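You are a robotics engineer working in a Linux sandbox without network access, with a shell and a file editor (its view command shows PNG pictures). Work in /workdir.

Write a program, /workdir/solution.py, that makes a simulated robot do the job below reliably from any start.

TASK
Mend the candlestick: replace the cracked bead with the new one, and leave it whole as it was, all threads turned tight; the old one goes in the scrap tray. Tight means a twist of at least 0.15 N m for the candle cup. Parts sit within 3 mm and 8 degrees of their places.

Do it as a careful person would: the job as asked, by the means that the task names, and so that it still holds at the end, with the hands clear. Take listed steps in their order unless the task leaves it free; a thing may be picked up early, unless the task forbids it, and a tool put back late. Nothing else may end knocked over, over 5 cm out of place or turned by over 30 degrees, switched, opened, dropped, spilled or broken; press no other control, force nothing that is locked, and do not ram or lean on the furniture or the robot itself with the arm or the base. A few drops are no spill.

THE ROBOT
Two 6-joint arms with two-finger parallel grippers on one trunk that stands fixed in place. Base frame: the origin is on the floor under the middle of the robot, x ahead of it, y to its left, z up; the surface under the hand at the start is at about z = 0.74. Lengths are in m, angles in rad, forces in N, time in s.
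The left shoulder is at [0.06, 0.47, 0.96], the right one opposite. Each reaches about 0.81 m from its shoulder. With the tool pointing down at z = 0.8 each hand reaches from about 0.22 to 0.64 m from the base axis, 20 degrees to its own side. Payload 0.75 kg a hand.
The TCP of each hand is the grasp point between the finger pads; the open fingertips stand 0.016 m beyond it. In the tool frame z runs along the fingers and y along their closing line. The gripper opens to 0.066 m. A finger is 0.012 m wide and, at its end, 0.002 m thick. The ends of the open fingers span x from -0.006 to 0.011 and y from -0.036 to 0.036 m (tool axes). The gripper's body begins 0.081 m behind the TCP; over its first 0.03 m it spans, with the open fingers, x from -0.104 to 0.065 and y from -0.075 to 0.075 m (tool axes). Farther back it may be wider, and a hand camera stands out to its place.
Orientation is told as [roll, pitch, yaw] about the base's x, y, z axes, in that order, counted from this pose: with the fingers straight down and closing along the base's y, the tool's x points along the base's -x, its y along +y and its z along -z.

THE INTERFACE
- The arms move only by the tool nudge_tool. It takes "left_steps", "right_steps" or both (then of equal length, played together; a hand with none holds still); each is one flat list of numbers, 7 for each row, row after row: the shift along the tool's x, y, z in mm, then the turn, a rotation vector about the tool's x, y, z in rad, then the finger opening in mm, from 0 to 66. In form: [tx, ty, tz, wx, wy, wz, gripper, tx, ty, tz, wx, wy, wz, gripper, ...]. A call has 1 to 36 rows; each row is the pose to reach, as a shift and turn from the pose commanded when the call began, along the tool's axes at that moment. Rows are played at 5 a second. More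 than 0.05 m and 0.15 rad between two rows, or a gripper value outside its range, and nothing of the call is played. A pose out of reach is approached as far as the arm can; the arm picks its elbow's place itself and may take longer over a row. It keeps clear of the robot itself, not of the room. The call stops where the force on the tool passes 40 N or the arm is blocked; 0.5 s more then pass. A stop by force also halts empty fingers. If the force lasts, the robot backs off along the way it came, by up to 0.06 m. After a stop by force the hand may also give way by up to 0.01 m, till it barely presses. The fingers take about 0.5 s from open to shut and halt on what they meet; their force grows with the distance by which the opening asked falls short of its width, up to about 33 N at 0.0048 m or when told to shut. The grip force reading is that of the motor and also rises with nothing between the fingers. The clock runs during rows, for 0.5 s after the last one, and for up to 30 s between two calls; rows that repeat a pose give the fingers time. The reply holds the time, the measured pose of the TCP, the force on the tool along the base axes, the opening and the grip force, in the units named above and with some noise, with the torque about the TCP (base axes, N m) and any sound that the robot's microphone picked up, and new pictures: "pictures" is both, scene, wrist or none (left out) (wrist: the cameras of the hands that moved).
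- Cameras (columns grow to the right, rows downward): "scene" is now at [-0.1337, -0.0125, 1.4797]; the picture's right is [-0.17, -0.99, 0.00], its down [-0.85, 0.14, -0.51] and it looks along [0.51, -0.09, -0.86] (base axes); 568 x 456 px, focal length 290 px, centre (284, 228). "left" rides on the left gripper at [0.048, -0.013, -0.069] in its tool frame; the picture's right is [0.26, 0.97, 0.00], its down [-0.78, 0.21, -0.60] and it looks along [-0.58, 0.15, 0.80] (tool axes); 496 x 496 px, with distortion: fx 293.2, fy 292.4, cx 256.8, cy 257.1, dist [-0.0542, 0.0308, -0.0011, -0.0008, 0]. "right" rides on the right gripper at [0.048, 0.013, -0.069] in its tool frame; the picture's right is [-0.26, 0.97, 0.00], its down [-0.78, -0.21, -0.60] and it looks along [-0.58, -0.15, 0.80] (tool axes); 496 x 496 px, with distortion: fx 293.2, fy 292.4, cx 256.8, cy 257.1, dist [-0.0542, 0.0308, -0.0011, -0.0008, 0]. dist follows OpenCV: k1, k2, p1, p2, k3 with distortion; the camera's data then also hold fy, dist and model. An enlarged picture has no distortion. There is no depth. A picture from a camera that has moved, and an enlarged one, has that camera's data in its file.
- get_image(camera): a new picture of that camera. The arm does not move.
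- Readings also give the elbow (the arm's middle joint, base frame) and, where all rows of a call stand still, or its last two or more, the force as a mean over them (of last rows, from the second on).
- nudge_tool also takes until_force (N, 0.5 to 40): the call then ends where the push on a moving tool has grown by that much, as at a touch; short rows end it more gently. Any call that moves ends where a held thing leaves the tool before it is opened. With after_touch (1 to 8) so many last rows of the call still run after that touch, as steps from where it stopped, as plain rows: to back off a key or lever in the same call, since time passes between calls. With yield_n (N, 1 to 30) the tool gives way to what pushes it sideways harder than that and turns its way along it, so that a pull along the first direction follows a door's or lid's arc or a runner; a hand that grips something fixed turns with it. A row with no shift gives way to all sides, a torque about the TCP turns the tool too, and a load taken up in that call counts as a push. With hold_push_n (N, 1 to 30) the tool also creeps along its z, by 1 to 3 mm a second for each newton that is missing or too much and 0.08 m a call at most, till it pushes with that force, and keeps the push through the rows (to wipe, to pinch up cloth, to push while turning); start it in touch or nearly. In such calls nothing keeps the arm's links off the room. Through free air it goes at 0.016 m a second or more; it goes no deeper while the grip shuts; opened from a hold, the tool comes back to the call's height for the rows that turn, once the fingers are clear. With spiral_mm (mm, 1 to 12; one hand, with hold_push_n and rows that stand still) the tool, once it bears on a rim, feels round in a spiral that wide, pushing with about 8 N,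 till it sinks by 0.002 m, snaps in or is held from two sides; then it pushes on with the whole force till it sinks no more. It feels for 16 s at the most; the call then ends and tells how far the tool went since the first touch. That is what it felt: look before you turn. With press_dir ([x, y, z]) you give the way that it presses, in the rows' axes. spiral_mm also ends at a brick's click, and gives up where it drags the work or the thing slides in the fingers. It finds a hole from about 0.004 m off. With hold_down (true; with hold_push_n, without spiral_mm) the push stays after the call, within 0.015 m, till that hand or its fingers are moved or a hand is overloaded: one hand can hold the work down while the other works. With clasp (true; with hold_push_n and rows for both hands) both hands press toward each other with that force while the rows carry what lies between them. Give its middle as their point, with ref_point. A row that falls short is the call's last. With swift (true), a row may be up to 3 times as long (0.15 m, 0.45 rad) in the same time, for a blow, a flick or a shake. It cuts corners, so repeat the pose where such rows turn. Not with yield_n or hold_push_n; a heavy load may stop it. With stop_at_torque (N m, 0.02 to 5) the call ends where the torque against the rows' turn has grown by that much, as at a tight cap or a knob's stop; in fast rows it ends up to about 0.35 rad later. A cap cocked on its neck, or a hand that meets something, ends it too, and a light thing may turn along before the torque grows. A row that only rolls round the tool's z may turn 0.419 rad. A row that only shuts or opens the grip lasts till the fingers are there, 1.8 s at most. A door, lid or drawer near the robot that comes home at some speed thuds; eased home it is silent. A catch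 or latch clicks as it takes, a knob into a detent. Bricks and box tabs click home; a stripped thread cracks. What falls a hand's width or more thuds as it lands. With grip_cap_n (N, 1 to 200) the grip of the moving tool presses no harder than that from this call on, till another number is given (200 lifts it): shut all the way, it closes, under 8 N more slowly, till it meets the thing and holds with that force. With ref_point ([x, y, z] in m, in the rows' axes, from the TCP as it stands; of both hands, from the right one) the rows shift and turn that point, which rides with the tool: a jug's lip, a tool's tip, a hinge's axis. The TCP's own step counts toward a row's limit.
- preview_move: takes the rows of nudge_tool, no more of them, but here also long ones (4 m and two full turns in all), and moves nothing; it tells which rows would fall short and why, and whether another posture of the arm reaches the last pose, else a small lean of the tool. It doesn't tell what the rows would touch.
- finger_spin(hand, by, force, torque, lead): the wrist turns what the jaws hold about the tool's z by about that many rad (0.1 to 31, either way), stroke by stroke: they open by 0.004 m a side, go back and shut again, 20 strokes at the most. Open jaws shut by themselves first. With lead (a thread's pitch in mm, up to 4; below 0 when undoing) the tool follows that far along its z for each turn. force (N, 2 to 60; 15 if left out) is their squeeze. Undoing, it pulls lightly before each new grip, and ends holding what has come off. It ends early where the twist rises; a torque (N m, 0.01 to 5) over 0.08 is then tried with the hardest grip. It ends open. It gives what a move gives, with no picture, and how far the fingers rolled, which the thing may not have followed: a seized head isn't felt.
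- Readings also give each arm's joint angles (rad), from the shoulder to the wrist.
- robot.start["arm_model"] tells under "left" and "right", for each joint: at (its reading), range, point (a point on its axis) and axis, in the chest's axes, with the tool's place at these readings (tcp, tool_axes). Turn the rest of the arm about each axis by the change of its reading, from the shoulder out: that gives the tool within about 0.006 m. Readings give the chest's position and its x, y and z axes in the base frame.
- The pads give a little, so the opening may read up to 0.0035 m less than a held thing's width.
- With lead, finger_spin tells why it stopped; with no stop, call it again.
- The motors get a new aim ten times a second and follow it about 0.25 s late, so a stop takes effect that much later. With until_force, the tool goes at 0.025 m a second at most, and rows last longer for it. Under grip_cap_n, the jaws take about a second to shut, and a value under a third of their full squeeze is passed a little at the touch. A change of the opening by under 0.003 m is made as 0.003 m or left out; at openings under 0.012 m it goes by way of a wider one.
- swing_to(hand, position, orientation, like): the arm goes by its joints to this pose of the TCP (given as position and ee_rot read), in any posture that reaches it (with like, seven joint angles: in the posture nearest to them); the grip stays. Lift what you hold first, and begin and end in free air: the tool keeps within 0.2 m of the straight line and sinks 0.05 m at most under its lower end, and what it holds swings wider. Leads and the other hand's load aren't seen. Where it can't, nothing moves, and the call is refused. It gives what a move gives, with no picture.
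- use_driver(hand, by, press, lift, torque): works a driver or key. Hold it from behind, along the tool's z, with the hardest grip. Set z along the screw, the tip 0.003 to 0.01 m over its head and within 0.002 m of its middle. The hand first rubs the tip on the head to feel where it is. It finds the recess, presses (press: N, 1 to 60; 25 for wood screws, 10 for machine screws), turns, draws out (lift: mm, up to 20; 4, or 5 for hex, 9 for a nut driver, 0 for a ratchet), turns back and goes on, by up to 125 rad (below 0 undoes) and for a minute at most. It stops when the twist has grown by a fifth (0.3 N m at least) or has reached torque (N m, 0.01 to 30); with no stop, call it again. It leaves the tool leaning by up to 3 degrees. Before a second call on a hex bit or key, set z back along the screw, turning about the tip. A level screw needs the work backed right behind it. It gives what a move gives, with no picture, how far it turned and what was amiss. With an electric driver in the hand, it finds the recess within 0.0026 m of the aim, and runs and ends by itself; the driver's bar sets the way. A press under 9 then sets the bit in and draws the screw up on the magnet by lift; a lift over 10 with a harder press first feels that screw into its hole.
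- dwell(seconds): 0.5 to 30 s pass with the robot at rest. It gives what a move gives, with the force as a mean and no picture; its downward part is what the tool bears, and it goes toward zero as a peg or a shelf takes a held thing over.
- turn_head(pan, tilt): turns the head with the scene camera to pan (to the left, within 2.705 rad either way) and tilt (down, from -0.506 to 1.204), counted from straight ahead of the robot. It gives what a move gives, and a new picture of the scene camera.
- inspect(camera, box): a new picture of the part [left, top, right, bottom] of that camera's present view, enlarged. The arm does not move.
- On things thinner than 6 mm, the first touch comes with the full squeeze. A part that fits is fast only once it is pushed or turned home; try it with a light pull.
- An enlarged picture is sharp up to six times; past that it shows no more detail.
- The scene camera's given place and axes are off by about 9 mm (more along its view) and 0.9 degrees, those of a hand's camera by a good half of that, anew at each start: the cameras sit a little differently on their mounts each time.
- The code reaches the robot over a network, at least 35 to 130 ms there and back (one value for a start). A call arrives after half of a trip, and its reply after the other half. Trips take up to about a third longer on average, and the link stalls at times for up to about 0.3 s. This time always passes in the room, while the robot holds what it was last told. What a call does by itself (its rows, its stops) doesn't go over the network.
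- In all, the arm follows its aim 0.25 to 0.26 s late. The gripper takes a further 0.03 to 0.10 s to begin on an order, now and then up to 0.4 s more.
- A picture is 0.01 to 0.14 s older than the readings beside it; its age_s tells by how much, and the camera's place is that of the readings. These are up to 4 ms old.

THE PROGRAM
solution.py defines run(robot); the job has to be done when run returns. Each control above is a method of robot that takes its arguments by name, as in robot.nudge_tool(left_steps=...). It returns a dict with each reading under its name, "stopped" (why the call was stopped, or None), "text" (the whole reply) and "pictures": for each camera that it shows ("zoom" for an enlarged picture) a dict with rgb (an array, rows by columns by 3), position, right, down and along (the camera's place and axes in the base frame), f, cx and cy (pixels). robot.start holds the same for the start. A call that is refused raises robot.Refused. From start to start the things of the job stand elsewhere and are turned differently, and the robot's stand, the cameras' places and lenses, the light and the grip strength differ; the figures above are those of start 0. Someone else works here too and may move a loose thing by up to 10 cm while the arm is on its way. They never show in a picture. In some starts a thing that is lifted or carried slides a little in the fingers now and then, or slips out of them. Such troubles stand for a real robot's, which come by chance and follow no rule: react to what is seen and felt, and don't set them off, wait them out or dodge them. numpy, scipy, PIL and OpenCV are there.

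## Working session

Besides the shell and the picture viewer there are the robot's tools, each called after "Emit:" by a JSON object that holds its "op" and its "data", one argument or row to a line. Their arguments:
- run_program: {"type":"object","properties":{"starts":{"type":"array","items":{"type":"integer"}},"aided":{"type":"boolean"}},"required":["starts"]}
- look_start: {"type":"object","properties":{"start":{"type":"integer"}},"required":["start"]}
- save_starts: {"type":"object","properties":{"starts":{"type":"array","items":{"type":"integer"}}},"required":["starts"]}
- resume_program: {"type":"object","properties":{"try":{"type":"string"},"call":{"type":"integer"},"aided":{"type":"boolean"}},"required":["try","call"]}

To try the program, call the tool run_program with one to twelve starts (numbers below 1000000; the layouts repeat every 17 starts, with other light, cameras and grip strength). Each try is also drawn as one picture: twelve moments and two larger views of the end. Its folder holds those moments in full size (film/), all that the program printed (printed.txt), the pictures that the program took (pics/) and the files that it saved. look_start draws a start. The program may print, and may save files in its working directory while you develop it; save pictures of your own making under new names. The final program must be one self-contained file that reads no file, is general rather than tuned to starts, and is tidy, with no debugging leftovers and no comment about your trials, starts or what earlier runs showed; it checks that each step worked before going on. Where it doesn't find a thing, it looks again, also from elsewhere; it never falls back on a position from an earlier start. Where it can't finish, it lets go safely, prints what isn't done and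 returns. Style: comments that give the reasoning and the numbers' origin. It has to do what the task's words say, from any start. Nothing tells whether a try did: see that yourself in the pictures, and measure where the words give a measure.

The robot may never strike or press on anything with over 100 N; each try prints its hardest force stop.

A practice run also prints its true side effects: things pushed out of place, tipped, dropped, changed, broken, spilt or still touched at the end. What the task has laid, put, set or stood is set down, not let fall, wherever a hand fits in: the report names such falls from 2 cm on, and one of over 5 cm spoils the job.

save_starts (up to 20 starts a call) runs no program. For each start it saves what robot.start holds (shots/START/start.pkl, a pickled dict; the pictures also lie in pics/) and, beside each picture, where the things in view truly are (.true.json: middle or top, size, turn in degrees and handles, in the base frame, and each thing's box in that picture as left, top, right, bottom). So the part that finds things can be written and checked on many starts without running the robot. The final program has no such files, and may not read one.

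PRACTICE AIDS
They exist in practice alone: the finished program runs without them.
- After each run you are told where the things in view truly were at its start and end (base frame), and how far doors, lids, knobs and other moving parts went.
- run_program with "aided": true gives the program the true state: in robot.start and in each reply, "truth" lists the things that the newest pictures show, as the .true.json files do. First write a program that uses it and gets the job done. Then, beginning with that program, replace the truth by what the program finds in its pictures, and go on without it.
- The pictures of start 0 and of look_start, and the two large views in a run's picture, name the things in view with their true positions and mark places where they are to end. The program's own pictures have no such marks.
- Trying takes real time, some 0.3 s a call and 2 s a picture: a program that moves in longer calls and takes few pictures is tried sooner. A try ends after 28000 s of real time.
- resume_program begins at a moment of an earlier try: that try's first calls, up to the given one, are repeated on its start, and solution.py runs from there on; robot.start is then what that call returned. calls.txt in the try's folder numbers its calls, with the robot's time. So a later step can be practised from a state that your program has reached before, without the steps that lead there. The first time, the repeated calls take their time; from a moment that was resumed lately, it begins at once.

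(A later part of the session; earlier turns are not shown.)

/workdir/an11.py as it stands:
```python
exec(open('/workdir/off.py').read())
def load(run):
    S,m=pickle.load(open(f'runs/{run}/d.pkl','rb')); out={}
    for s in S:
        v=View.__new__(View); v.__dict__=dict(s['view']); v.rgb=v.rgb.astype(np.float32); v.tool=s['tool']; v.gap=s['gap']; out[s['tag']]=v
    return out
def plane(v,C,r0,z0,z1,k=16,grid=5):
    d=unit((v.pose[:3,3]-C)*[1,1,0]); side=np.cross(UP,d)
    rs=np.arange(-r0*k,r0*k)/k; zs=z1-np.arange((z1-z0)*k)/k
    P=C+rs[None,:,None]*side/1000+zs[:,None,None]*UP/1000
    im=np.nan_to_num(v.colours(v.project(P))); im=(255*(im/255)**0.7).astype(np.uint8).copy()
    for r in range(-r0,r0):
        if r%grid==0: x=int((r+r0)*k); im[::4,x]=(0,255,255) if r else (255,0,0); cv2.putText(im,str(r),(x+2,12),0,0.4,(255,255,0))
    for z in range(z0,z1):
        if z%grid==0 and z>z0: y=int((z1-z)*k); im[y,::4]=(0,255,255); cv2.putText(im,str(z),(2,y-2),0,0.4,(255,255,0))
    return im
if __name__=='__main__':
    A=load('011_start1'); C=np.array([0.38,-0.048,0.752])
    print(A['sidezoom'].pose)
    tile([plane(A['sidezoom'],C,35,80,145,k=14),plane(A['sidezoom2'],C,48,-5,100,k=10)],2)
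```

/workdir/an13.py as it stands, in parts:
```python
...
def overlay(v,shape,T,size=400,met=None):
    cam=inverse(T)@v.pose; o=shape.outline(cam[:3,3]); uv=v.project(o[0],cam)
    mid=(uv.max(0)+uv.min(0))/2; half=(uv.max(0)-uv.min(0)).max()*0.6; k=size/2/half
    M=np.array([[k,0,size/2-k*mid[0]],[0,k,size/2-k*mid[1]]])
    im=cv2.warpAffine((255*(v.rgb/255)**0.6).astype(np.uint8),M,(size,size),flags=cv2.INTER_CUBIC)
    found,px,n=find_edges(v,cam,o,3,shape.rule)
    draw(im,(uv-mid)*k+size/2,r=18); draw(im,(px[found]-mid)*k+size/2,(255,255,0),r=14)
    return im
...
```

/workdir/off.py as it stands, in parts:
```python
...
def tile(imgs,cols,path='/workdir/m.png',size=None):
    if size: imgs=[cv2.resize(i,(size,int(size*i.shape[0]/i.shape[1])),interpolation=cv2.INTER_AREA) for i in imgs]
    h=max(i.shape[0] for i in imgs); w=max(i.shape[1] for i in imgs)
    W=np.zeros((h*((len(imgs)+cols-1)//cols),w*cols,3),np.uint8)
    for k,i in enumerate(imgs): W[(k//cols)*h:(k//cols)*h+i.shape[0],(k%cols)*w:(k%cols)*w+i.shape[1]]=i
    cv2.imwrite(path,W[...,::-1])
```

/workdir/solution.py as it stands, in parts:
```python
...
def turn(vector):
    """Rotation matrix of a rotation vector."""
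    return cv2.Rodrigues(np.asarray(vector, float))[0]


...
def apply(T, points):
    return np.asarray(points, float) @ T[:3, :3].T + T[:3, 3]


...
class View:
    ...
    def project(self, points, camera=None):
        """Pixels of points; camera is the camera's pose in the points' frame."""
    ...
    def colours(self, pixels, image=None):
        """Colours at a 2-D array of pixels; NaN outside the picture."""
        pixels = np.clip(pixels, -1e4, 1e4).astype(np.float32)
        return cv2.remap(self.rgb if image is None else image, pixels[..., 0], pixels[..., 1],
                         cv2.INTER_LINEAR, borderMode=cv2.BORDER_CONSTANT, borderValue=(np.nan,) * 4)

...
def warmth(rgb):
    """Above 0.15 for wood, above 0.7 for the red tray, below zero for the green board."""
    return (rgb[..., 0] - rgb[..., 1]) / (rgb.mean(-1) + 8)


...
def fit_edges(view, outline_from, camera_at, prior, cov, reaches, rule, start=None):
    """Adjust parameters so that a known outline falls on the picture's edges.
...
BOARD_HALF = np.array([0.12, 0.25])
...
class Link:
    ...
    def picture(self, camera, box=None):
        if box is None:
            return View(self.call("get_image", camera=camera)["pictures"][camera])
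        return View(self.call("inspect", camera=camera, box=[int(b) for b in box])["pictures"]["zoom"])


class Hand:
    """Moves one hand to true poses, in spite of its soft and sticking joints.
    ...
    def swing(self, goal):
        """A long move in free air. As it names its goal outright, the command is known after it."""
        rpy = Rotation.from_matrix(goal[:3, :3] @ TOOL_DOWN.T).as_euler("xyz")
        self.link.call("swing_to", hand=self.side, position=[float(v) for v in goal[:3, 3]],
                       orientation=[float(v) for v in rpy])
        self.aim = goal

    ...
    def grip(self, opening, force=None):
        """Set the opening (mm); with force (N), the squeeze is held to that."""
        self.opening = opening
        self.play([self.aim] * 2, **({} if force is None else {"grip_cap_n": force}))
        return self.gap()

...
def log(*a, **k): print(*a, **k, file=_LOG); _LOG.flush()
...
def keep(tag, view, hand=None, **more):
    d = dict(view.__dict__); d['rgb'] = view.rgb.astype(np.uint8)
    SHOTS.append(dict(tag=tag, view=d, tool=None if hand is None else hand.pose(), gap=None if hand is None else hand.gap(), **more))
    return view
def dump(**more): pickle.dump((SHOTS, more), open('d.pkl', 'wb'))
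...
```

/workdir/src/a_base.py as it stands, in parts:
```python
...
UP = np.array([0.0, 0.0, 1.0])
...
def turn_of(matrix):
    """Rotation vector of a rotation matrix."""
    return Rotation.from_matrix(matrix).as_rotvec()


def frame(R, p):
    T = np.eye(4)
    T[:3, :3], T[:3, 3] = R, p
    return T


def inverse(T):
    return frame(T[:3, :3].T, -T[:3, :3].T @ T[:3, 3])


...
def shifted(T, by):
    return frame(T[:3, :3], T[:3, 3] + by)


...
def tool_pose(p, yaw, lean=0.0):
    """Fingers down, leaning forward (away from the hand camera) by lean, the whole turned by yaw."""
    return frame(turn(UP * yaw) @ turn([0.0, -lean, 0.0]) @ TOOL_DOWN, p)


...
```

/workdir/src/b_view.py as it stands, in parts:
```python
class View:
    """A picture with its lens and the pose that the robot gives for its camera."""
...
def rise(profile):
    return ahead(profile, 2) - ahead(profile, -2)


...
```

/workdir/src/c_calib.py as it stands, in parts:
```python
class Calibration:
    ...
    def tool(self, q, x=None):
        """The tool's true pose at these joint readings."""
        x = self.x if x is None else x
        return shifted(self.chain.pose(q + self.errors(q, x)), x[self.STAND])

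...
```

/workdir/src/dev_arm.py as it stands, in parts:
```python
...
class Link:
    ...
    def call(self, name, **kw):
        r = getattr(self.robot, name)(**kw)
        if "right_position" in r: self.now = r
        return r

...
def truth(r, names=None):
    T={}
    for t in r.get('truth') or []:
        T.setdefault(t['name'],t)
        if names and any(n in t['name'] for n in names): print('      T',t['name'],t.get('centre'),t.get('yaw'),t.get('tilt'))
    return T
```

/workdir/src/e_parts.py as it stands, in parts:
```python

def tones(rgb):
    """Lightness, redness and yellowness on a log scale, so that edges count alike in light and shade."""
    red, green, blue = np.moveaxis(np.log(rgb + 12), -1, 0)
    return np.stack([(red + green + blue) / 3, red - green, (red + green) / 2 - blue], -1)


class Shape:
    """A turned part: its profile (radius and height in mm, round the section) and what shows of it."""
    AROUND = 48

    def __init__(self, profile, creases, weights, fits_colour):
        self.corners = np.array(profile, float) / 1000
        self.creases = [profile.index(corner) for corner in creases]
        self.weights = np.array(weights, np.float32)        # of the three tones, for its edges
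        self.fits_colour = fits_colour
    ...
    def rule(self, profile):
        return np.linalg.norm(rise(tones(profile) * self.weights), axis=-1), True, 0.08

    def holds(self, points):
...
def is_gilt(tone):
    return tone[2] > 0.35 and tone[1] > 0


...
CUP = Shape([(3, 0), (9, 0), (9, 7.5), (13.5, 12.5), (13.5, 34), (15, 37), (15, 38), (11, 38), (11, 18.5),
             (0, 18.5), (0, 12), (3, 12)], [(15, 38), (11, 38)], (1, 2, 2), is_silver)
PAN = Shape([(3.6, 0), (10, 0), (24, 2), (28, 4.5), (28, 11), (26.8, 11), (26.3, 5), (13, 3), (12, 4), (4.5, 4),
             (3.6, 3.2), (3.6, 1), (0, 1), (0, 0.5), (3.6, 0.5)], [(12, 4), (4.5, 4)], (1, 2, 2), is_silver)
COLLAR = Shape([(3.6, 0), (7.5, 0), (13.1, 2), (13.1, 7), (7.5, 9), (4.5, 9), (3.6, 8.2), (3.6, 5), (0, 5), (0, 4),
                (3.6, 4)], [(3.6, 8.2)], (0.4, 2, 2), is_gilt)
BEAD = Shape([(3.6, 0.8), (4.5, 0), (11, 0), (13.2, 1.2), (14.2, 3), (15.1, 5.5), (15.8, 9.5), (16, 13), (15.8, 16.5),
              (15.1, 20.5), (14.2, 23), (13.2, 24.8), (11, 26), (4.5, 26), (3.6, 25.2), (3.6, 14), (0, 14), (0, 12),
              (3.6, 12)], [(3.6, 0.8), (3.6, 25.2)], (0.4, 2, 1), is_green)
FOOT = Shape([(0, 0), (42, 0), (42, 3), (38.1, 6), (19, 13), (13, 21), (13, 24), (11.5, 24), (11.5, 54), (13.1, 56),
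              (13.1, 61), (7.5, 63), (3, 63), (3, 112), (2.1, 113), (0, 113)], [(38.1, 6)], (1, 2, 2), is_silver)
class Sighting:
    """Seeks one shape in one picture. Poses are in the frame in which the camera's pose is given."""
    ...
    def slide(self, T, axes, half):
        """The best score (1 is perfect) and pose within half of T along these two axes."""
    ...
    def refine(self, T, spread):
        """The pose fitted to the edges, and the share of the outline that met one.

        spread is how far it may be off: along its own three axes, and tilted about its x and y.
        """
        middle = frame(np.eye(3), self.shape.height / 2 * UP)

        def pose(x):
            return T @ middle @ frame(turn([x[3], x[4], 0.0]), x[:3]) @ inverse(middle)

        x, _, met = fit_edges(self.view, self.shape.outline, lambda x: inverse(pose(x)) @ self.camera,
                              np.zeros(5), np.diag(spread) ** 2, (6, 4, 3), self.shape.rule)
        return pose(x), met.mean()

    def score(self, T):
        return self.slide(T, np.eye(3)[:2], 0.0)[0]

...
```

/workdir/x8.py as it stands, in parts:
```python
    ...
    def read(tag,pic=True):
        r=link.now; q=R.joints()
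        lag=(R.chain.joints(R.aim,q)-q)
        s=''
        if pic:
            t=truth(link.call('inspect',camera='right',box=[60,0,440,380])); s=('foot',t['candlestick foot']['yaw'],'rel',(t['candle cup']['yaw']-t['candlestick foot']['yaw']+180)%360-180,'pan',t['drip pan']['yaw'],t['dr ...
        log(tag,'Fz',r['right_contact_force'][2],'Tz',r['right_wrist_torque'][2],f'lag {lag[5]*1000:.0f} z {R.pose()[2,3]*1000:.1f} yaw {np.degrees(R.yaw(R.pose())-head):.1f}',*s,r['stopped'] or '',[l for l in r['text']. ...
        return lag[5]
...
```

```bash
cd /workdir && sed -i 's/    return tone\[2\] > 0.35 and tone\[1\] > 0$/    return tone[2] > 0.35 and 0 < tone[1] < 0.7 * tone[2]/' src/e_parts.py && cat > an16.py <<'E'
exec(open('/workdir/an13.py').read().split("if __name__=='__main__':\n  ims")[0])
ims=[]
for name,shape,dz,lean,cases in [('cup',CUP,.032,0,[(A,'cup_gripped_R'),(A,'cup_lifted_R'),(D,'cup_held_R'),(D,'cup_overrod_R')]),('pan',PAN,.018,0,[(A,'pan_gripped_R'),(A,'pan_lifted_R'),(B,'pan_held_R'),(B,'pan_overrod_R')]),
   ('collar',COLLAR,.018,0,[(A,'collar_gripped_R'),(A,'collar_lifted_R'),(B,'collar_held_R'),(B,'collar_overrod_R')]),('bead',BEAD,.02,0,[(A,'cracked_gripped_R'),(A,'cracked_lifted_R')]),('bead',BEAD,.02,0.4,[(B,'new_held_R'),(B,'new_overrod_R')])]:
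  for S,tag in cases:
    v=S[tag]; G=tool_pose(dz*UP,0,lean); G=shifted(G,-0.003*G[:3,0]); held=inverse(G)
    s=Sighting(v,v.mount,shape)
    sc,T=s.slide(held,np.eye(3)[[0,2]],0.006)
    T2,met=s.refine(T,[.002,.001,.002,.03,.1]); T2,met=s.refine(T2,[.002,.001,.002,.03,.1])
    d=inverse(held)@T2
    print(f'{tag:18s} {sc:.2f}>{s.score(T2):.2f} m{met:.2f} slid',np.round((inverse(held)@T)[:3,3]*1000,1),'fit',np.round(d[:3,3]*1000,1),np.round(turn_of(d[:3,:3]),3),'world',np.round((v.tool@T2)[:3,3]*1000,1),np.round((v.tool@T2)[:2,2],3))
    v2=View.__new__(View); v2.__dict__=dict(v.__dict__,pose=v.mount); ims.append(overlay(v2,shape,T2))
tile(ims,4)
for S in (A,B,D):
  for tag,v in S.items():
    if tag.endswith('_R') and any(k in tag for k in ('above','lifted','rod','seated')):
        s=Sighting(v,v.pose,FOOT); T,met=s.refine(frame(np.eye(3),[.38,-.048,.752]),[.001,.001,.0003,.002,.002]); print(tag,np.round(T[:3,3]*1000,1),round(met,2),round(s.score(T),2))
E
python3 an16.py
```

```text
cup_gripped_R      0.54>0.61 m0.78 slid [-0.4  0.   0.4] fit [ 0.5 -0.7 -0.2] [-0.006 -0.015 -0.   ] world [381.2 -48.  858.4] [-0.013 -0.007]
cup_lifted_R       0.59>0.63 m0.86 slid [-0.4  0.   0.4] fit [ 0.2 -0.5 -0.2] [-0.003 -0.006 -0.   ] world [379.4 -49.  872. ] [-0.002  0.001]
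cup_held_R         0.71>0.72 m0.79 slid [-0.4  0.   1.2] fit [ 0.1 -0.4  0.9] [-0.007 -0.008 -0.   ] world [ 338.4 -126.3  762.5] [-0.008  0.001]
cup_overrod_R      0.56>0.62 m0.79 slid [-0.4  0.   1.2] fit [ 0.3 -0.8  0.6] [-0.006 -0.012 -0.   ] world [379.6 -48.5 868.4] [-0.009 -0.005]
pan_gripped_R      0.68>0.68 m0.74 slid [-0.4  0.   0.4] fit [-0.5 -0.3  1. ] [-0.006  0.    -0.   ] world [380.4 -48.4 851. ] [-0.007  0.003]
pan_lifted_R       0.68>0.68 m0.78 slid [-0.4  0.   1.1] fit [-0.4 -0.3  1.3] [-0.007 -0.004 -0.   ] world [380.  -48.8 872.9] [-0.004  0.006]
pan_held_R         0.74>0.76 m0.78 slid [-0.4  0.   0.4] fit [-0.1 -0.3  0. ] [-0.016 -0.011  0.   ] world [ 310.4 -199.2  760.5] [-0.019  0.003]
pan_overrod_R      0.66>0.66 m0.79 slid [-0.4  0.   0.4] fit [ 0.  -0.3  0.1] [-0.013 -0.009 -0.   ] world [380.8 -47.9 869.3] [-0.017  0.   ]
collar_gripped_R   0.62>0.62 m0.68 slid [-1.1  0.   2.5] fit [-1.1 -0.3  2.3] [ 0.001 -0.001  0.   ] world [379.8 -49.2 843.2] [-0.001 -0.001]
collar_lifted_R    0.62>0.65 m0.71 slid [-0.4  0.   1.8] fit [ 0.3 -0.5  0.2] [ 0.013  0.014 -0.   ] world [380.6 -47.7 872. ] [0.025 0.01 ]
collar_held_R      0.70>0.71 m0.62 slid [-1.8  0.   1.1] fit [-1.4 -0.4  0.6] [ 0.01   0.018 -0.   ] world [ 311.7 -258.5  763.3] [0.017 0.007]
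collar_overrod_R   0.64>0.67 m0.71 slid [-1.1  0.   0.4] fit [-1.2 -0.5 -0.3] [-0.009  0.027  0.   ] world [380. -49. 868.] [0.006 0.025]
cracked_gripped_R  0.57>0.65 m0.67 slid [-0.4  0.   0.4] fit [ 0.2 -0.8 -0.3] [-0.006 -0.015 -0.   ] world [380.9 -48.5 815. ] [-0.014 -0.008]
cracked_lifted_R   0.69>0.74 m0.82 slid [ 0.4  0.  -0.4] fit [ 0.8 -0.4 -2.1] [ 0.019  0.043 -0.   ] world [381.2 -47.3 873.7] [0.044 0.026]
new_held_R         0.76>0.77 m0.85 slid [ 0.7  0.  -0.8] fit [ 2.5 -0.6 -1.5] [-0.006 -0.014 -0.   ] world [389.1  90.5 755.2] [-0.009  0.001]
new_overrod_R      0.72>0.77 m0.75 slid [ 1.1  0.  -1. ] fit [ 2.9 -0.6 -2.2] [ 0.001 -0.001 -0.   ] world [381.9 -46.2 866.5] [ 0.001 -0.003]
cup_above_R [380.8 -48.2 752.1] 0.38 0.28
cup_lifted_R [380.8 -48.3 752.1] 0.38 0.24
pan_above_R [380.4 -48.7 751.9] 0.43 0.34
pan_lifted_R [380.8 -48.3 752.1] 0.47 0.25
collar_above_R [380.7 -48.5 751.9] 0.73 0.48
collar_lifted_R [380.8 -48.3 752.1] 0.67 0.41
cracked_above_R [380.6 -48.4 751.9] 0.73 0.58
cracked_lifted_R [380.7 -48.4 752. ] 0.84 0.67
rod_R [380.7 -48.5 752. ] 0.89 0.78
new_overrod_R [380.8 -48.3 752.1] 0.58 0.48
new_seated_R [380.9 -48.3 752.3] 0.53 0.45
collar_overrod_R [380.8 -48.3 752. ] 0.69 0.45
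collar_seated_R [380.7 -48.4 751.8] 0.71 0.55
pan_overrod_R [380.9 -48.3 752.1] 0.45 0.28
pan_seated_R [380.7 -48.4 751.8] 0.42 0.3
cup_overrod_R [380.6 -48.5 751.9] 0.41 0.3
cup_seated_R [380.7 -48.4 751.9] 0.46 0.33
cup_overrod_R [380.9 -48.1 752.1] 0.36 0.24
cup_seated_R [380.9 -48.3 752. ] 0.37 0.26
```

View /workdir/m.png

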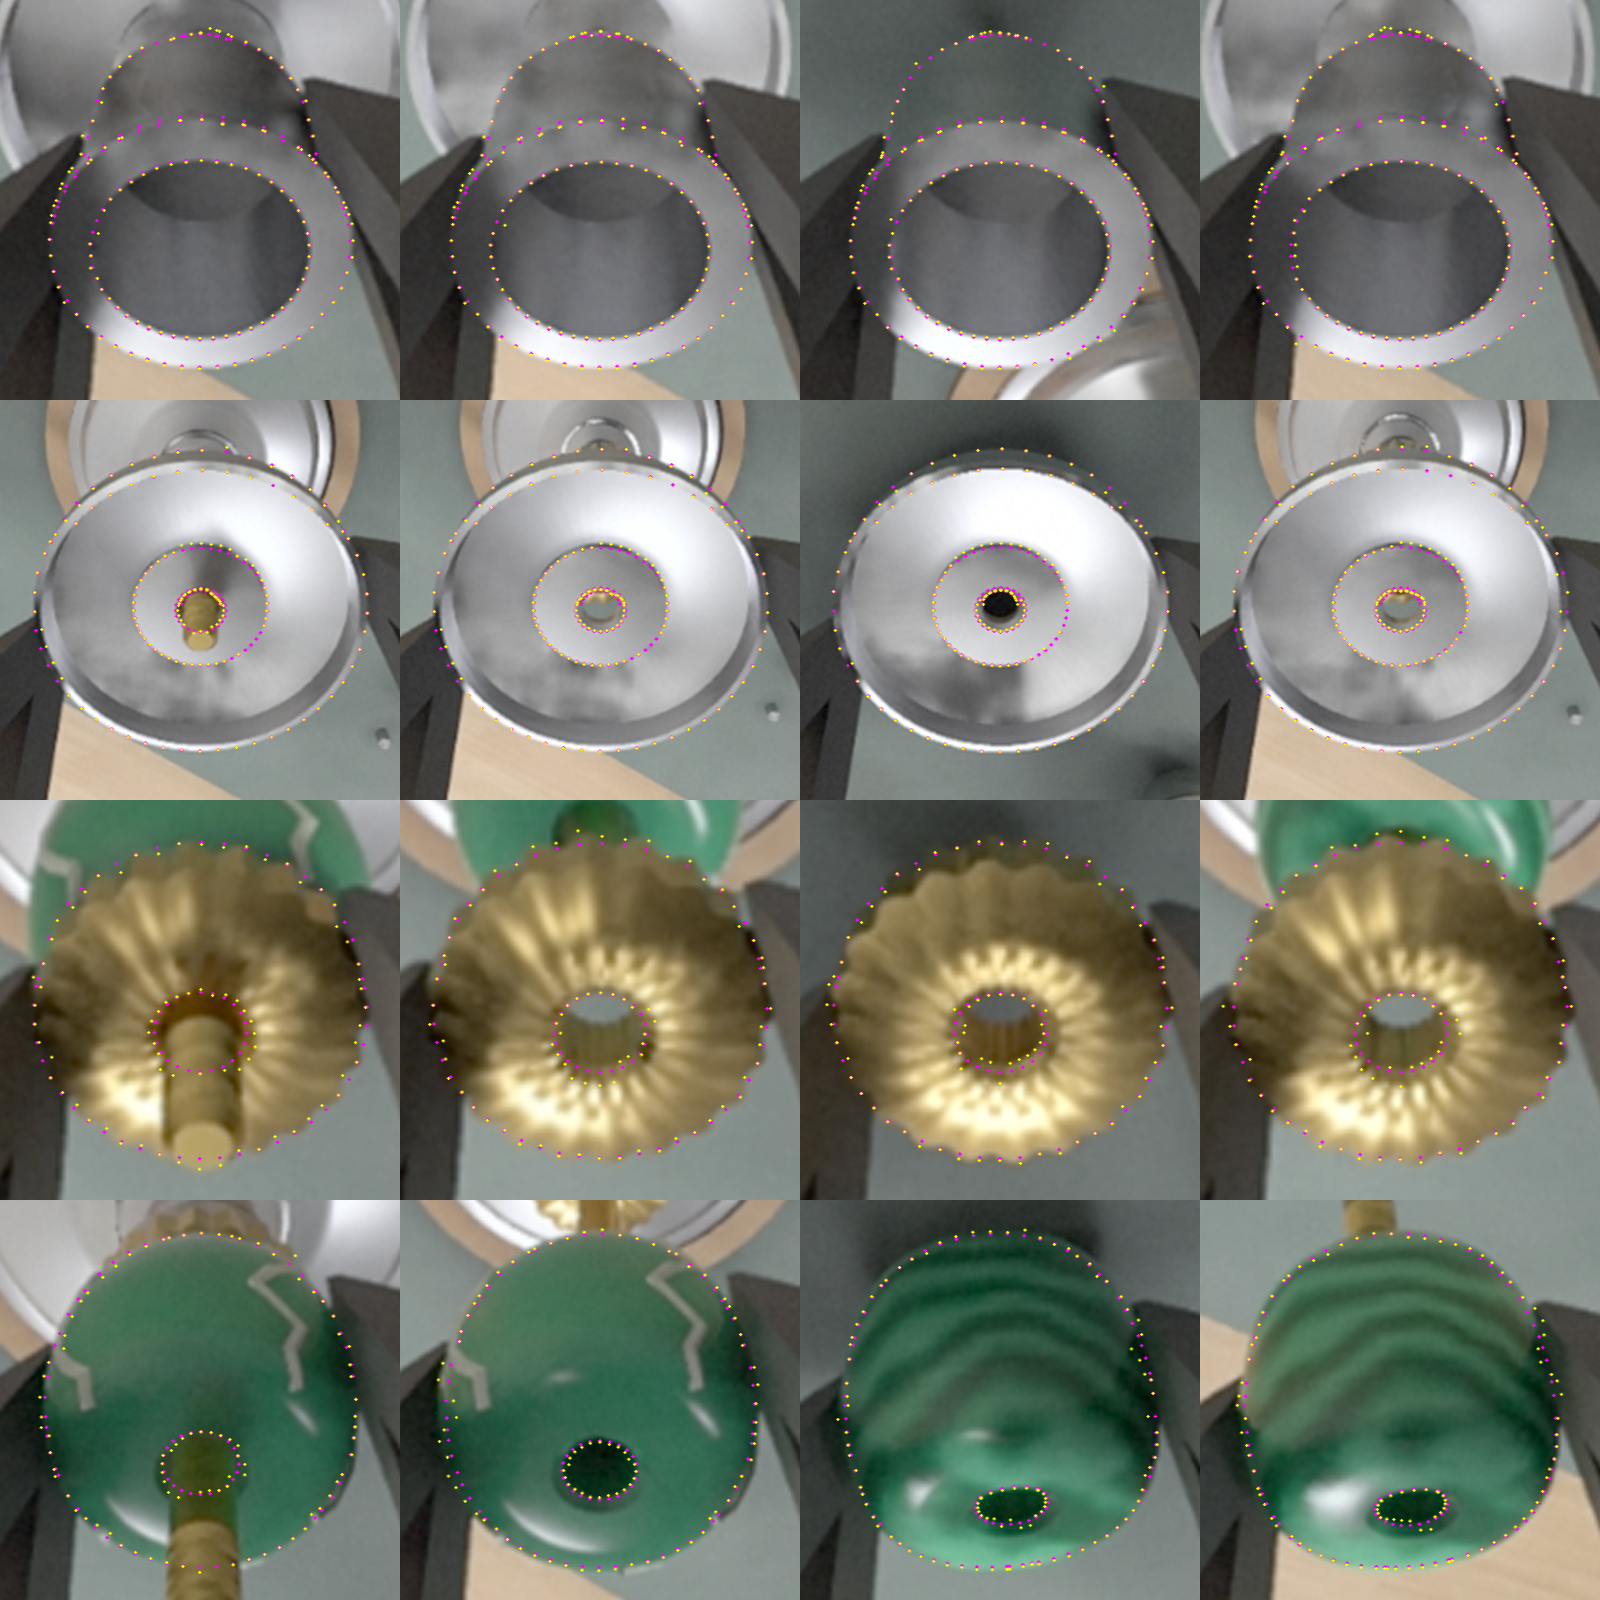

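```bash
cd /workdir && grep -A1 -E "gripped|over rod" runs/014_start1/log.txt | cut -c1-170 | head -24; cat > an17.py <<'E'
exec(open('/workdir/an13.py').read().split("if __name__=='__main__':\n  ims")[0])
ims=[]
for name,shape,dz,lean,cases in [('collar',COLLAR,.018,0,[(A,'collar_gripped_R'),(A,'collar_lifted_R'),(B,'collar_held_R'),(B,'collar_overrod_R')]),('bead',BEAD,.02,0,[(A,'cracked_gripped_R'),(A,'cracked_lifted_R')]),('bead',BEAD,.02,0.4,[(B,'new_held_R'),(B,'new_overrod_R')])]:
  for S,tag in cases:
    v=S[tag+'z']; G=tool_pose(dz*UP,0,lean); G=shifted(G,-0.003*G[:3,0]); held=inverse(G)
    s=Sighting(v,v.mount,shape)
    sc,T=s.slide(held,np.eye(3)[[0,2]],0.004)
    T2,met=s.refine(T,[.002,.001,.002,.03,.1]); T2,met=s.refine(T2,[.002,.001,.002,.03,.1])
    d=inverse(held)@T2
    print(f'{tag:18s} {sc:.2f}>{s.score(T2):.2f} m{met:.2f} slid',np.round((inverse(held)@T)[:3,3]*1000,1),'fit',np.round(d[:3,3]*1000,1),np.round(turn_of(d[:3,:3]),3),'world',np.round((v.tool@T2)[:3,3]*1000,1),np.round((v.tool@T2)[:2,2],3))
    v2=View.__new__(View); v2.__dict__=dict(v.__dict__,pose=v.mount); ims.append(overlay(v2,shape,T2))
tile(ims,4)
E
python3 an17.py
```

```text
new gripped t 643.5 true [389.4  92.2 774.7] F [0.4, -1.3, 0.1] T [-0.06, 0.08, 0.0] gap 0.0306 gf 14.7 stop None
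      T  | bead [0.389, 0.09, 0.765] y29.0 t0
over rod t 658.0 true [381.4 -45.8 889.9] F [2.9, 4.4, -0.6] T [-0.13, 0.04, 0.03] gap 0.0306 gf 14.6 stop None
      T  | bead [0.381, -0.047, 0.88] y22.0 t1 | foot [0.381, -0.048, 0.808] y-75.0 t0
--
collar gripped t 686.7 true [ 313.4 -255.9  770. ] F [0.9, 0.6, -1.0] T [-0.13, 0.1, 0.01] gap 0.0258 gf 13.8 stop None
      T  | collar [0.381, -0.048, 0.81] y-75.0 t0 | collar [0.311, -0.258, 0.757] y-86.0 t1
over rod t 701.1 true [382.2 -45.4 886.3] F [0.8, 1.4, -0.9] T [0.08, -0.06, -0.01] gap 0.0258 gf 14.4 stop None
      T  | collar [0.381, -0.048, 0.81] y-75.0 t0 | collar [0.38, -0.049, 0.873] y-74.0 t1 | foot [0.381, -0.048, 0.808] y-75.0 t0
--
pan gripped t 729.3 true [ 311.8 -196.9  770.2] F [0.7, -0.5, 0.5] T [0.12, -0.03, -0.04] gap 0.0551 gf 13.2 stop None
      T  | pan [0.31, -0.199, 0.758] y-80.0 t0
over rod t 738.8 true [382.2 -45.4 887.1] F [-3.4, -3.7, -2.9] T [0.14, -0.08, 0.0] gap 0.0551 gf 13.0 stop None
      T  | pan [0.381, -0.048, 0.874] y-74.0 t0 | foot [0.381, -0.048, 0.808] y-75.0 t0
--
cup gripped t 759.9 true [ 312.2 -136.5  783.6] F [0.4, -0.6, 0.1] T [0.01, 0.01, 0.0] gap 0.0 gf 5.9 stop None
      T  | cup [0.338, -0.126, 0.771] y154.0 t0
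over rod t 774.3 true [381.5 -45.7 900.1] F [0.6, 2.4, -0.2] T [-0.01, -0.06, -0.01] gap 0.0 gf 6.2 stop None
      T  | cup [0.338, -0.126, 0.771] y154.0 t0 | foot [0.381, -0.048, 0.808] y-75.0 t0
--
gripped t 791.0 true [376.8 -48.3 888.3] F [0.2, 0.3, 0.4] T [-0.12, 0.13, -0.01] gap 0.0 gf 18.7 stop None
turned t 801.6 true [378.8 -52.  882.3] F [-0.2, 1.5, -1.3] T [0.01, 0.04, -0.02] gap 0.0 gf 17.9 stop None
--
gripped t 825.1 true [376.9 -48.3 886.6] F [4.5, 4.9, -0.7] T [-0.01, -0.01, 0.0] gap 0.0 gf 24.5 stop None
collar_gripped_R   0.40>0.42 m0.45 slid [-1.2  0.   2.8] fit [-0.6 -0.3  2. ] [-0.026 -0.052 -0.001] world [380.  -48.8 842.9] [-0.053 -0.025]
collar_lifted_R    0.39>0.42 m0.45 slid [-0.6  0.   1.7] fit [-0.5 -0.   1.5] [ 0.02   0.003 -0.   ] world [379.8 -48.1 873.4] [ 0.024 -0.003]
collar_held_R      0.43>0.42 m0.41 slid [-1.5  0.   0.9] fit [-1.7 -0.2  1.3] [-0.018  0.029  0.   ] world [ 311.3 -258.6  763.9] [0.007 0.035]
collar_overrod_R   0.41>0.41 m0.41 slid [-2.3  0.   1.7] fit [-2.2 -0.2  1.4] [-0.028  0.041  0.   ] world [379.1 -49.6 869.8] [0.    0.047]
cracked_gripped_R  0.46>0.59 m0.55 slid [0. 0. 0.] fit [-0.1 -1.  -0.1] [-0.031  0.002  0.   ] world [380.9 -48.8 815.3] [-0.025  0.02 ]
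cracked_lifted_R   0.63>0.78 m0.63 slid [-0.1  0.   1. ] fit [ 0.2 -0.4 -0. ] [ 0.011  0.017 -0.   ] world [380.8 -47.8 875.8] [0.021 0.01 ]
new_held_R         0.71>0.75 m0.68 slid [ 0.9  0.  -0.6] fit [ 1.2 -0.3 -0.5] [-0.004 -0.017 -0.   ] world [388.2  89.5 756.2] [-0.009 -0.003]
new_overrod_R      0.62>0.70 m0.66 slid [ 1.1  0.  -1.1] fit [ 1.2 -0.4 -1. ] [-0.005 -0.007 -0.   ] world [380.7 -47.5 867.8] [-0.007 -0.004]
```

View /workdir/m.png

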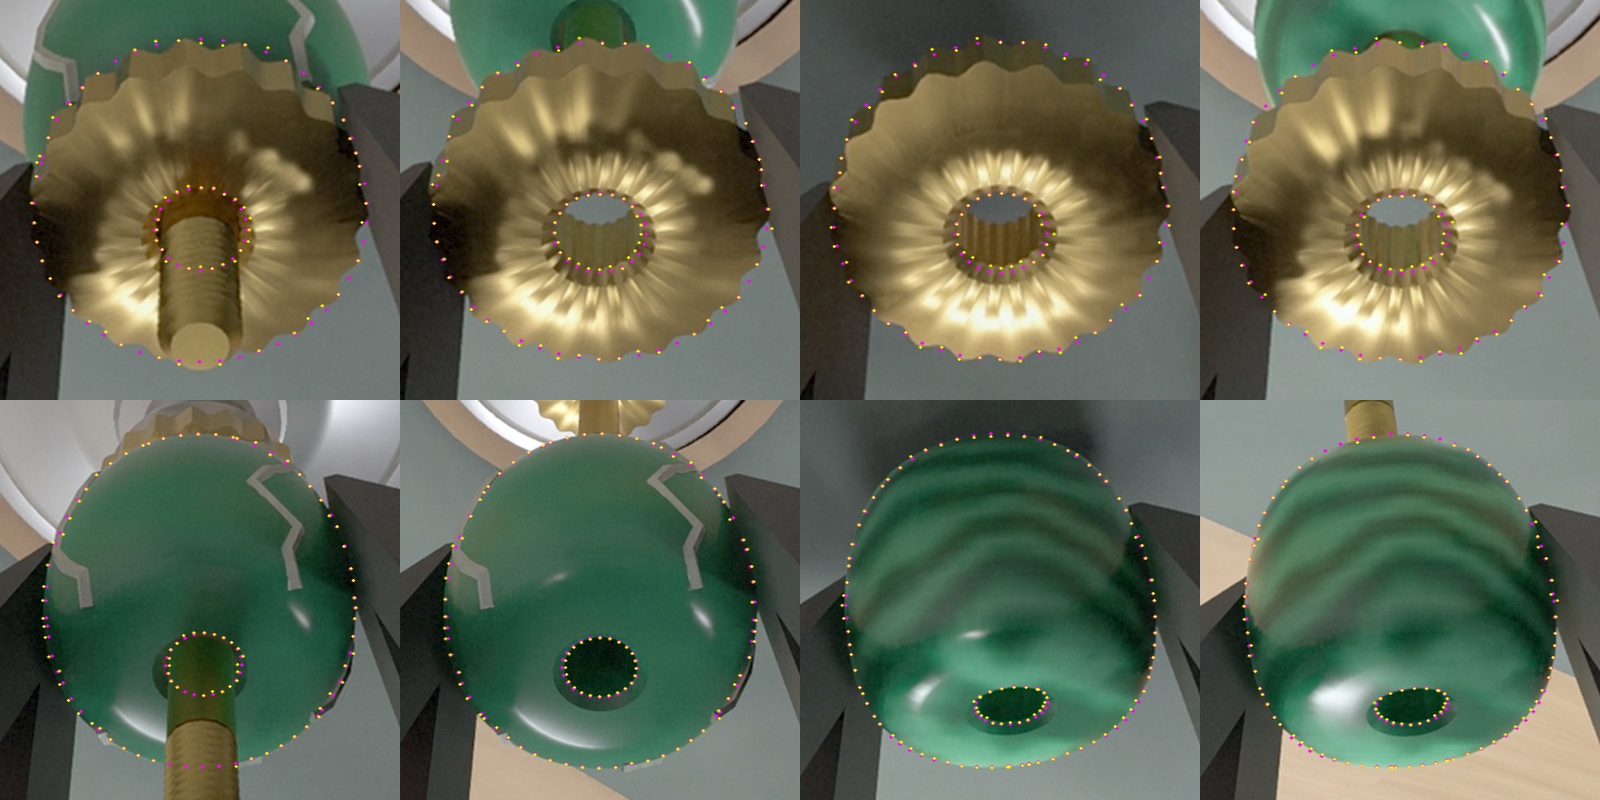

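```bash
cd /workdir && python3 - <<'E'
s=open('src/e_parts.py').read()
a=s.index('def tones'); b=s.index('class Shape')
s=s[:a]+'''TONES = np.array([[1 / 3, 1, 0.5], [1 / 3, -1, 0.5], [1 / 3, 0, -1]], np.float32)   # lightness, redness, yellowness


def tones(rgb):
    """Tones on a log scale, so that colours and edges count alike in light and shade."""
    return np.log(rgb + 12) @ TONES


'''+s[b:]
s=s.replace('''        return np.linalg.norm(rise(tones(profile) * self.weights), axis=-1), True, 0.08
''','''        # on a linear scale, where blur leaves an edge in its place
        light = profile[:, profile.shape[1] // 2].mean(-1)[:, None] + 12
        return np.linalg.norm(rise(profile @ TONES * self.weights), axis=-1) / light, True, 0.08
''')
open('src/e_parts.py','w').write(s)
E
python3 an16.py | head -16; python3 an17.py
```

```text
cup_gripped_R      0.54>0.62 m0.78 slid [-0.4  0.   0.4] fit [ 0.1 -0.6  0. ] [-0.003 -0.008 -0.   ] world [380.9 -48.2 858.7] [-0.006 -0.004]
cup_lifted_R       0.59>0.63 m0.86 slid [-0.4  0.   0.4] fit [ 0.1 -0.4 -0.1] [-0.001 -0.004  0.   ] world [379.2 -49.1 872.1] [-0.     0.002]
cup_held_R         0.71>0.72 m0.83 slid [-0.4  0.   1.2] fit [-0.  -0.2  1. ] [-0.003 -0.007 -0.   ] world [ 338.2 -126.3  762.6] [-0.005 -0.   ]
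cup_overrod_R      0.56>0.62 m0.79 slid [-0.4  0.   1.2] fit [ 0.1 -0.6  0.8] [-0.004 -0.01  -0.   ] world [379.4 -48.5 868.6] [-0.005 -0.005]
pan_gripped_R      0.68>0.66 m0.55 slid [-0.4  0.   0.4] fit [ 0.4 -0.3 -1.7] [-0.007 -0.004 -0.   ] world [380.9 -47.7 848.3] [-0.011 -0.   ]
pan_lifted_R       0.68>0.68 m0.78 slid [-0.4  0.   1.1] fit [-0.4 -0.3  1.4] [-0.002 -0.002 -0.   ] world [379.9 -48.9 873. ] [0.001 0.005]
pan_held_R         0.74>0.76 m0.80 slid [-0.4  0.   0.4] fit [-0.1 -0.3 -0. ] [-0.013 -0.005 -0.   ] world [ 310.4 -199.2  760.5] [-0.013  0.005]
pan_overrod_R      0.66>0.66 m0.83 slid [-0.4  0.   0.4] fit [-0.1 -0.2  0.2] [-0.011 -0.005  0.   ] world [380.7 -48.  869.4] [-0.013  0.002]
collar_gripped_R   0.62>0.63 m0.66 slid [-1.1  0.   2.5] fit [-0.4 -0.6  1.3] [ 0.013 -0.021  0.   ] world [380.5 -48.8 842.3] [-0.003 -0.025]
collar_lifted_R    0.62>0.64 m0.63 slid [-0.4  0.   1.8] fit [-0.1 -0.4  0.8] [-0.016  0.003  0.   ] world [380.3 -47.9 872.6] [-0.005  0.019]
collar_held_R      0.70>0.72 m0.72 slid [-1.8  0.   1.1] fit [-0.7 -0.5 -0.6] [ 0.021 -0.041 -0.   ] world [ 312.3 -258.2  762. ] [-0.021 -0.04 ]
collar_overrod_R   0.64>0.65 m0.70 slid [-1.1  0.   0.4] fit [-1.5 -0.2  0.4] [-0.023  0.023  0.   ] world [379.6 -49.1 868.7] [-0.007  0.03 ]
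cracked_gripped_R  0.57>0.66 m0.70 slid [-0.4  0.   0.4] fit [-0.  -1.2 -0. ] [-0.031 -0.015 -0.   ] world [381.1 -48.9 815.3] [-0.035  0.007]
cracked_lifted_R   0.69>0.76 m0.88 slid [ 0.4  0.  -0.4] fit [ 0.3 -0.4 -0.6] [ 0.011  0.013 -0.   ] world [380.9 -47.7 875.1] [0.02  0.007]
new_held_R         0.76>0.78 m0.90 slid [ 0.7  0.  -0.8] fit [ 1.4 -0.3 -0.8] [-0.003 -0.01  -0.   ] world [388.3  89.6 755.9] [-0.005  0.003]
new_overrod_R      0.72>0.77 m0.88 slid [ 1.1  0.  -1. ] fit [ 2.  -0.3 -1.5] [ 0.006 -0.014  0.   ] world [381.2 -46.7 867.2] [-0.002 -0.016]
collar_gripped_R   0.40>0.40 m0.43 slid [-1.2  0.   2.8] fit [-0.6 -0.3  2. ] [-0.026 -0.025  0.   ] world [380.  -48.8 842.9] [-0.037 -0.003]
collar_lifted_R    0.39>0.40 m0.45 slid [-0.6  0.   1.7] fit [-0.4 -0.1  1.5] [0.011 0.007 0.   ] world [380.  -48.  873.3] [0.019 0.006]
collar_held_R      0.43>0.43 m0.50 slid [-1.5  0.   0.9] fit [-0.7 -0.2 -0.1] [-0.039 -0.048 -0.   ] world [ 312.1 -258.   762.5] [-0.065  0.002]
collar_overrod_R   0.41>0.40 m0.38 slid [-2.3  0.   1.7] fit [-2.6  0.   2.3] [-0.016  0.056  0.   ] world [378.7 -49.8 870.7] [0.018 0.052]
cracked_gripped_R  0.46>0.59 m0.55 slid [0. 0. 0.] fit [-0.1 -1.   0.1] [-0.029  0.    -0.   ] world [380.8 -48.8 815.5] [-0.024  0.018]
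cracked_lifted_R   0.63>0.78 m0.61 slid [-0.1  0.   1. ] fit [ 0.2 -0.4  0.2] [ 0.006  0.011 -0.   ] world [380.8 -47.8 876.1] [0.014 0.008]
new_held_R         0.71>0.73 m0.69 slid [ 0.9  0.  -0.6] fit [ 0.5 -0.2 -0.1] [ 0.001 -0.01   0.   ] world [387.7  88.9 756.6] [-0.002  0.   ]
new_overrod_R      0.62>0.68 m0.63 slid [ 1.1  0.  -1.1] fit [ 0.8 -0.3 -0.7] [-0.001 -0.011  0.   ] world [380.4 -47.7 868.1] [-0.006 -0.01 ]
```

```bash
cd /workdir && python3 - <<'E'
s=open('src/e_parts.py').read()
old=s[s.index("        x, _, met = fit_edges(self.view, self.shape.outline"):s.index("    def score(self")]
new='''        # a long reach finds a tilt, a short one keeps to the right one of two close edges
        fits = [fit_edges(self.view, self.shape.outline, lambda x: inverse(pose(x)) @ self.camera, np.zeros(5),
                          np.diag(spread) ** 2, reaches, self.shape.rule) for reaches in ((3, 3, 3), (7, 4, 3))]
        x, _, met = max(fits, key=lambda fit: fit[2].mean())
        return pose(x), met.mean()

'''
s=s.replace(old,new)
open('src/e_parts.py','w').write(s)
E
cat > src/f_scene.py <<'E'


TRAY_HALF, TRAY_FLOOR, TRAY_RIM = np.array([0.045, 0.055]), 0.004, 0.028
BOARD_TOP, BOARD_THICKNESS = 0.752, 0.012


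def find_rectangle(view, kind, middle, reach, half, step):
    """The pose of a level rectangle within reach of middle, and its score (1 is perfect).

    kind is a picture that holds 1 where the colour is the rectangle's, -1 where it is that of its
    surroundings, and 0 where something hides them. A band inside and one outside the edge count.
    """
    count = int((reach + np.linalg.norm(half)) / step)
    grid = np.stack(np.meshgrid(*[np.arange(-count, count + 1) * step] * 2), -1)
    plan = np.nan_to_num(view.colours(view.project(middle + np.dstack([grid, 0 * grid[..., 0]])), kind))
    size = int((np.linalg.norm(half) + 5 * step) / step)
    local = np.stack(np.meshgrid(*[np.arange(-size, size + 1) * step] * 2), -1)
    best = (-1.0, None)
    for yaw in np.arange(-30, 30) * np.pi / 60:
        outside = (np.abs(local @ turn(yaw * UP)[:2, :2]) - half).max(-1)
        bands = (-np.sign(outside) * (np.abs(outside) < 4 * step)).astype(np.float32)
        scores = cv2.filter2D(plan, -1, bands / np.abs(bands).sum(), borderType=cv2.BORDER_CONSTANT)
        if scores.max() > best[0]:
            best = scores.max(), frame(turn(yaw * UP), middle + np.r_[grid.reshape(-1, 2)[scores.argmax()], 0])
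    return best[1], best[0]


def board_in(view):
    """The board's rough pose, as a dark green rectangle on wood, or None."""
    warm, light = warmth(cv2.GaussianBlur(view.rgb, (0, 0), 0.7)), view.rgb.mean(-1)
    kind = ((warm < -0.03) & (light > 35)).astype(np.float32) - ((warm > 0.12) & (warm < 0.6))
    pose, score = find_rectangle(view, kind, np.array([0.45, 0.0, BOARD_TOP]), 0.4, BOARD_HALF, 0.006)
    return pose if score > 0.45 else None


def fit_board(view, board, free):
    """Lay the board's outline on a picture of the head camera and set the view's pose to suit.

    The camera's given pose is off by about 9 mm and 0.9 degrees. With free, the board may move
    too, and so gets its place. Returns the board's pose, or None if it isn't seen.
    """
    def board_at(x):
        return board @ frame(turn(x[2] * UP), [x[0], x[1], 0.0])

    def camera_at(x):
        return inverse(board_at(x)) @ view.given @ frame(turn(x[6:]), x[3:6])

    spread = np.r_[np.array([0.02, 0.02, 0.05]) * (1 if free else 1e-3), [0.012] * 3, [0.016] * 3]
    x, _, met = fit_edges(view, board_outline, camera_at, np.zeros(9), np.diag(spread) ** 2,
                          (30, 20, 10, 5, 3), wood_to_board)
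    if met.sum() < 80:
        return None
    view.pose = board_at(x) @ camera_at(x)
    return board_at(x)


def tray_in(view, middle, reach):
    """The pose of the red tray's underside, or None. Its walls stand evenly about half its height."""
    warm, light = warmth(cv2.GaussianBlur(view.rgb, (0, 0), 1.0)), view.rgb.mean(-1)
    kind = (warm > 0.65).astype(np.float32) - ((warm < 0.5) & (light > 45))
    pose, score = find_rectangle(view, kind, middle + TRAY_RIM / 2 * UP, reach, TRAY_HALF + 0.003, 0.003)
    return shifted(pose, -TRAY_RIM / 2 * UP) if score > 0.45 else None
E
cat > x9.py <<'E'
def run(robot):
    link=Link(robot); R=Hand(link,'right'); L=Hand(link,'left')
    for H,sg in ((L,1),(R,-1)):
        H.swing(tool_pose([0.30,0.44*sg,1.0],0)); H.grip(48)
    r=link.call('turn_head',pan=-0.05,tilt=0.85); v=keep('scene',View(r['pictures']['scene']))
    T=truth(r); C=np.array(T['candlestick foot']['centre'])*[1,1,0]+[0,0,0.752]
    board=board_in(v); log(board,C)
    uv=v.project(apply(board,[[x,y,0] for x in (-.14,.14) for y in (-.27,.27)]))
    z=keep('zoom',link.picture('scene',[*uv.min(0),*uv.max(0)]))
    for H in (L,R): keep(H.side,link.picture(H.side),H)
    dump(C=C,T=T)
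E
cat > mk.sh <<'E'
#!/bin/bash
# dev build: core + dev helpers + the given experiment (+ checkpoint file)
cd /workdir; cat src/[a-z]_*.py src/dev.py > solution.py
if [ -n "$2" ]; then echo "BLOB='$(cat $2)'" >> solution.py; fi
cat $1 >> solution.py; python3 -m py_compile solution.py
E
mv src/dev_arm.py . ; ./mk.sh x9.py; python3 an16.py | head -16 | cut -c1-150
```

```text
cup_gripped_R      0.54>0.62 m0.79 slid [-0.4  0.   0.4] fit [ 0.1 -0.6  0. ] [-0.003 -0.008 -0.   ] world [380.9 -48.2 858.7] [-0.006 -0.004]
cup_lifted_R       0.59>0.63 m0.86 slid [-0.4  0.   0.4] fit [ 0.1 -0.4 -0.1] [-0.001 -0.004  0.   ] world [379.2 -49.1 872.1] [-0.     0.002]
cup_held_R         0.71>0.72 m0.83 slid [-0.4  0.   1.2] fit [-0.  -0.2  1. ] [-0.003 -0.007 -0.   ] world [ 338.2 -126.3  762.6] [-0.005 -0.   ]
cup_overrod_R      0.56>0.62 m0.79 slid [-0.4  0.   1.2] fit [ 0.1 -0.7  0.7] [-0.004 -0.01  -0.   ] world [379.4 -48.5 868.6] [-0.005 -0.005]
pan_gripped_R      0.68>0.69 m0.79 slid [-0.4  0.   0.4] fit [-0.5 -0.3  0.9] [-0.003 -0.001 -0.   ] world [380.4 -48.4 850.9] [-0.005  0.   ]
pan_lifted_R       0.68>0.68 m0.80 slid [-0.4  0.   1.1] fit [-0.4 -0.3  1.4] [-0.002 -0.002 -0.   ] world [379.9 -48.9 873. ] [0.002 0.005]
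pan_held_R         0.74>0.76 m0.80 slid [-0.4  0.   0.4] fit [-0.1 -0.3 -0. ] [-0.013 -0.005  0.   ] world [ 310.4 -199.2  760.5] [-0.013  0.005]
pan_overrod_R      0.66>0.66 m0.83 slid [-0.4  0.   0.4] fit [-0.1 -0.2  0.2] [-0.011 -0.005 -0.   ] world [380.7 -48.  869.4] [-0.013  0.002]
collar_gripped_R   0.62>0.63 m0.68 slid [-1.1  0.   2.5] fit [-0.4 -0.6  1.3] [ 0.015 -0.02   0.   ] world [380.4 -48.8 842.3] [-0.    -0.025]
collar_lifted_R    0.62>0.64 m0.67 slid [-0.4  0.   1.8] fit [-0.2 -0.3  1. ] [-0.018  0.006  0.   ] world [380.2 -48.  872.8] [-0.005  0.022]
collar_held_R      0.70>0.72 m0.72 slid [-1.8  0.   1.1] fit [-0.7 -0.5 -0.7] [ 0.021 -0.038  0.   ] world [ 312.3 -258.2  762. ] [-0.019 -0.038]
collar_overrod_R   0.64>0.65 m0.71 slid [-1.1  0.   0.4] fit [-1.4 -0.2  0.2] [-0.026  0.021  0.   ] world [379.7 -49.  868.5] [-0.011  0.03 ]
cracked_gripped_R  0.57>0.65 m0.73 slid [-0.4  0.   0.4] fit [-0.  -1.2  0. ] [-0.031 -0.016 -0.   ] world [381.1 -48.9 815.4] [-0.035  0.006]
cracked_lifted_R   0.69>0.76 m0.88 slid [ 0.4  0.  -0.4] fit [ 0.3 -0.5 -0.6] [ 0.011  0.013 -0.   ] world [381.  -47.7 875.1] [0.019 0.007]
new_held_R         0.76>0.78 m0.90 slid [ 0.7  0.  -0.8] fit [ 1.4 -0.3 -0.8] [-0.003 -0.01  -0.   ] world [388.3  89.6 755.9] [-0.004  0.003]
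new_overrod_R      0.72>0.77 m0.89 slid [ 1.1  0.  -1. ] fit [ 2.  -0.3 -1.5] [ 0.007 -0.014  0.   ] world [381.2 -46.7 867.2] [-0.002 -0.017]
```

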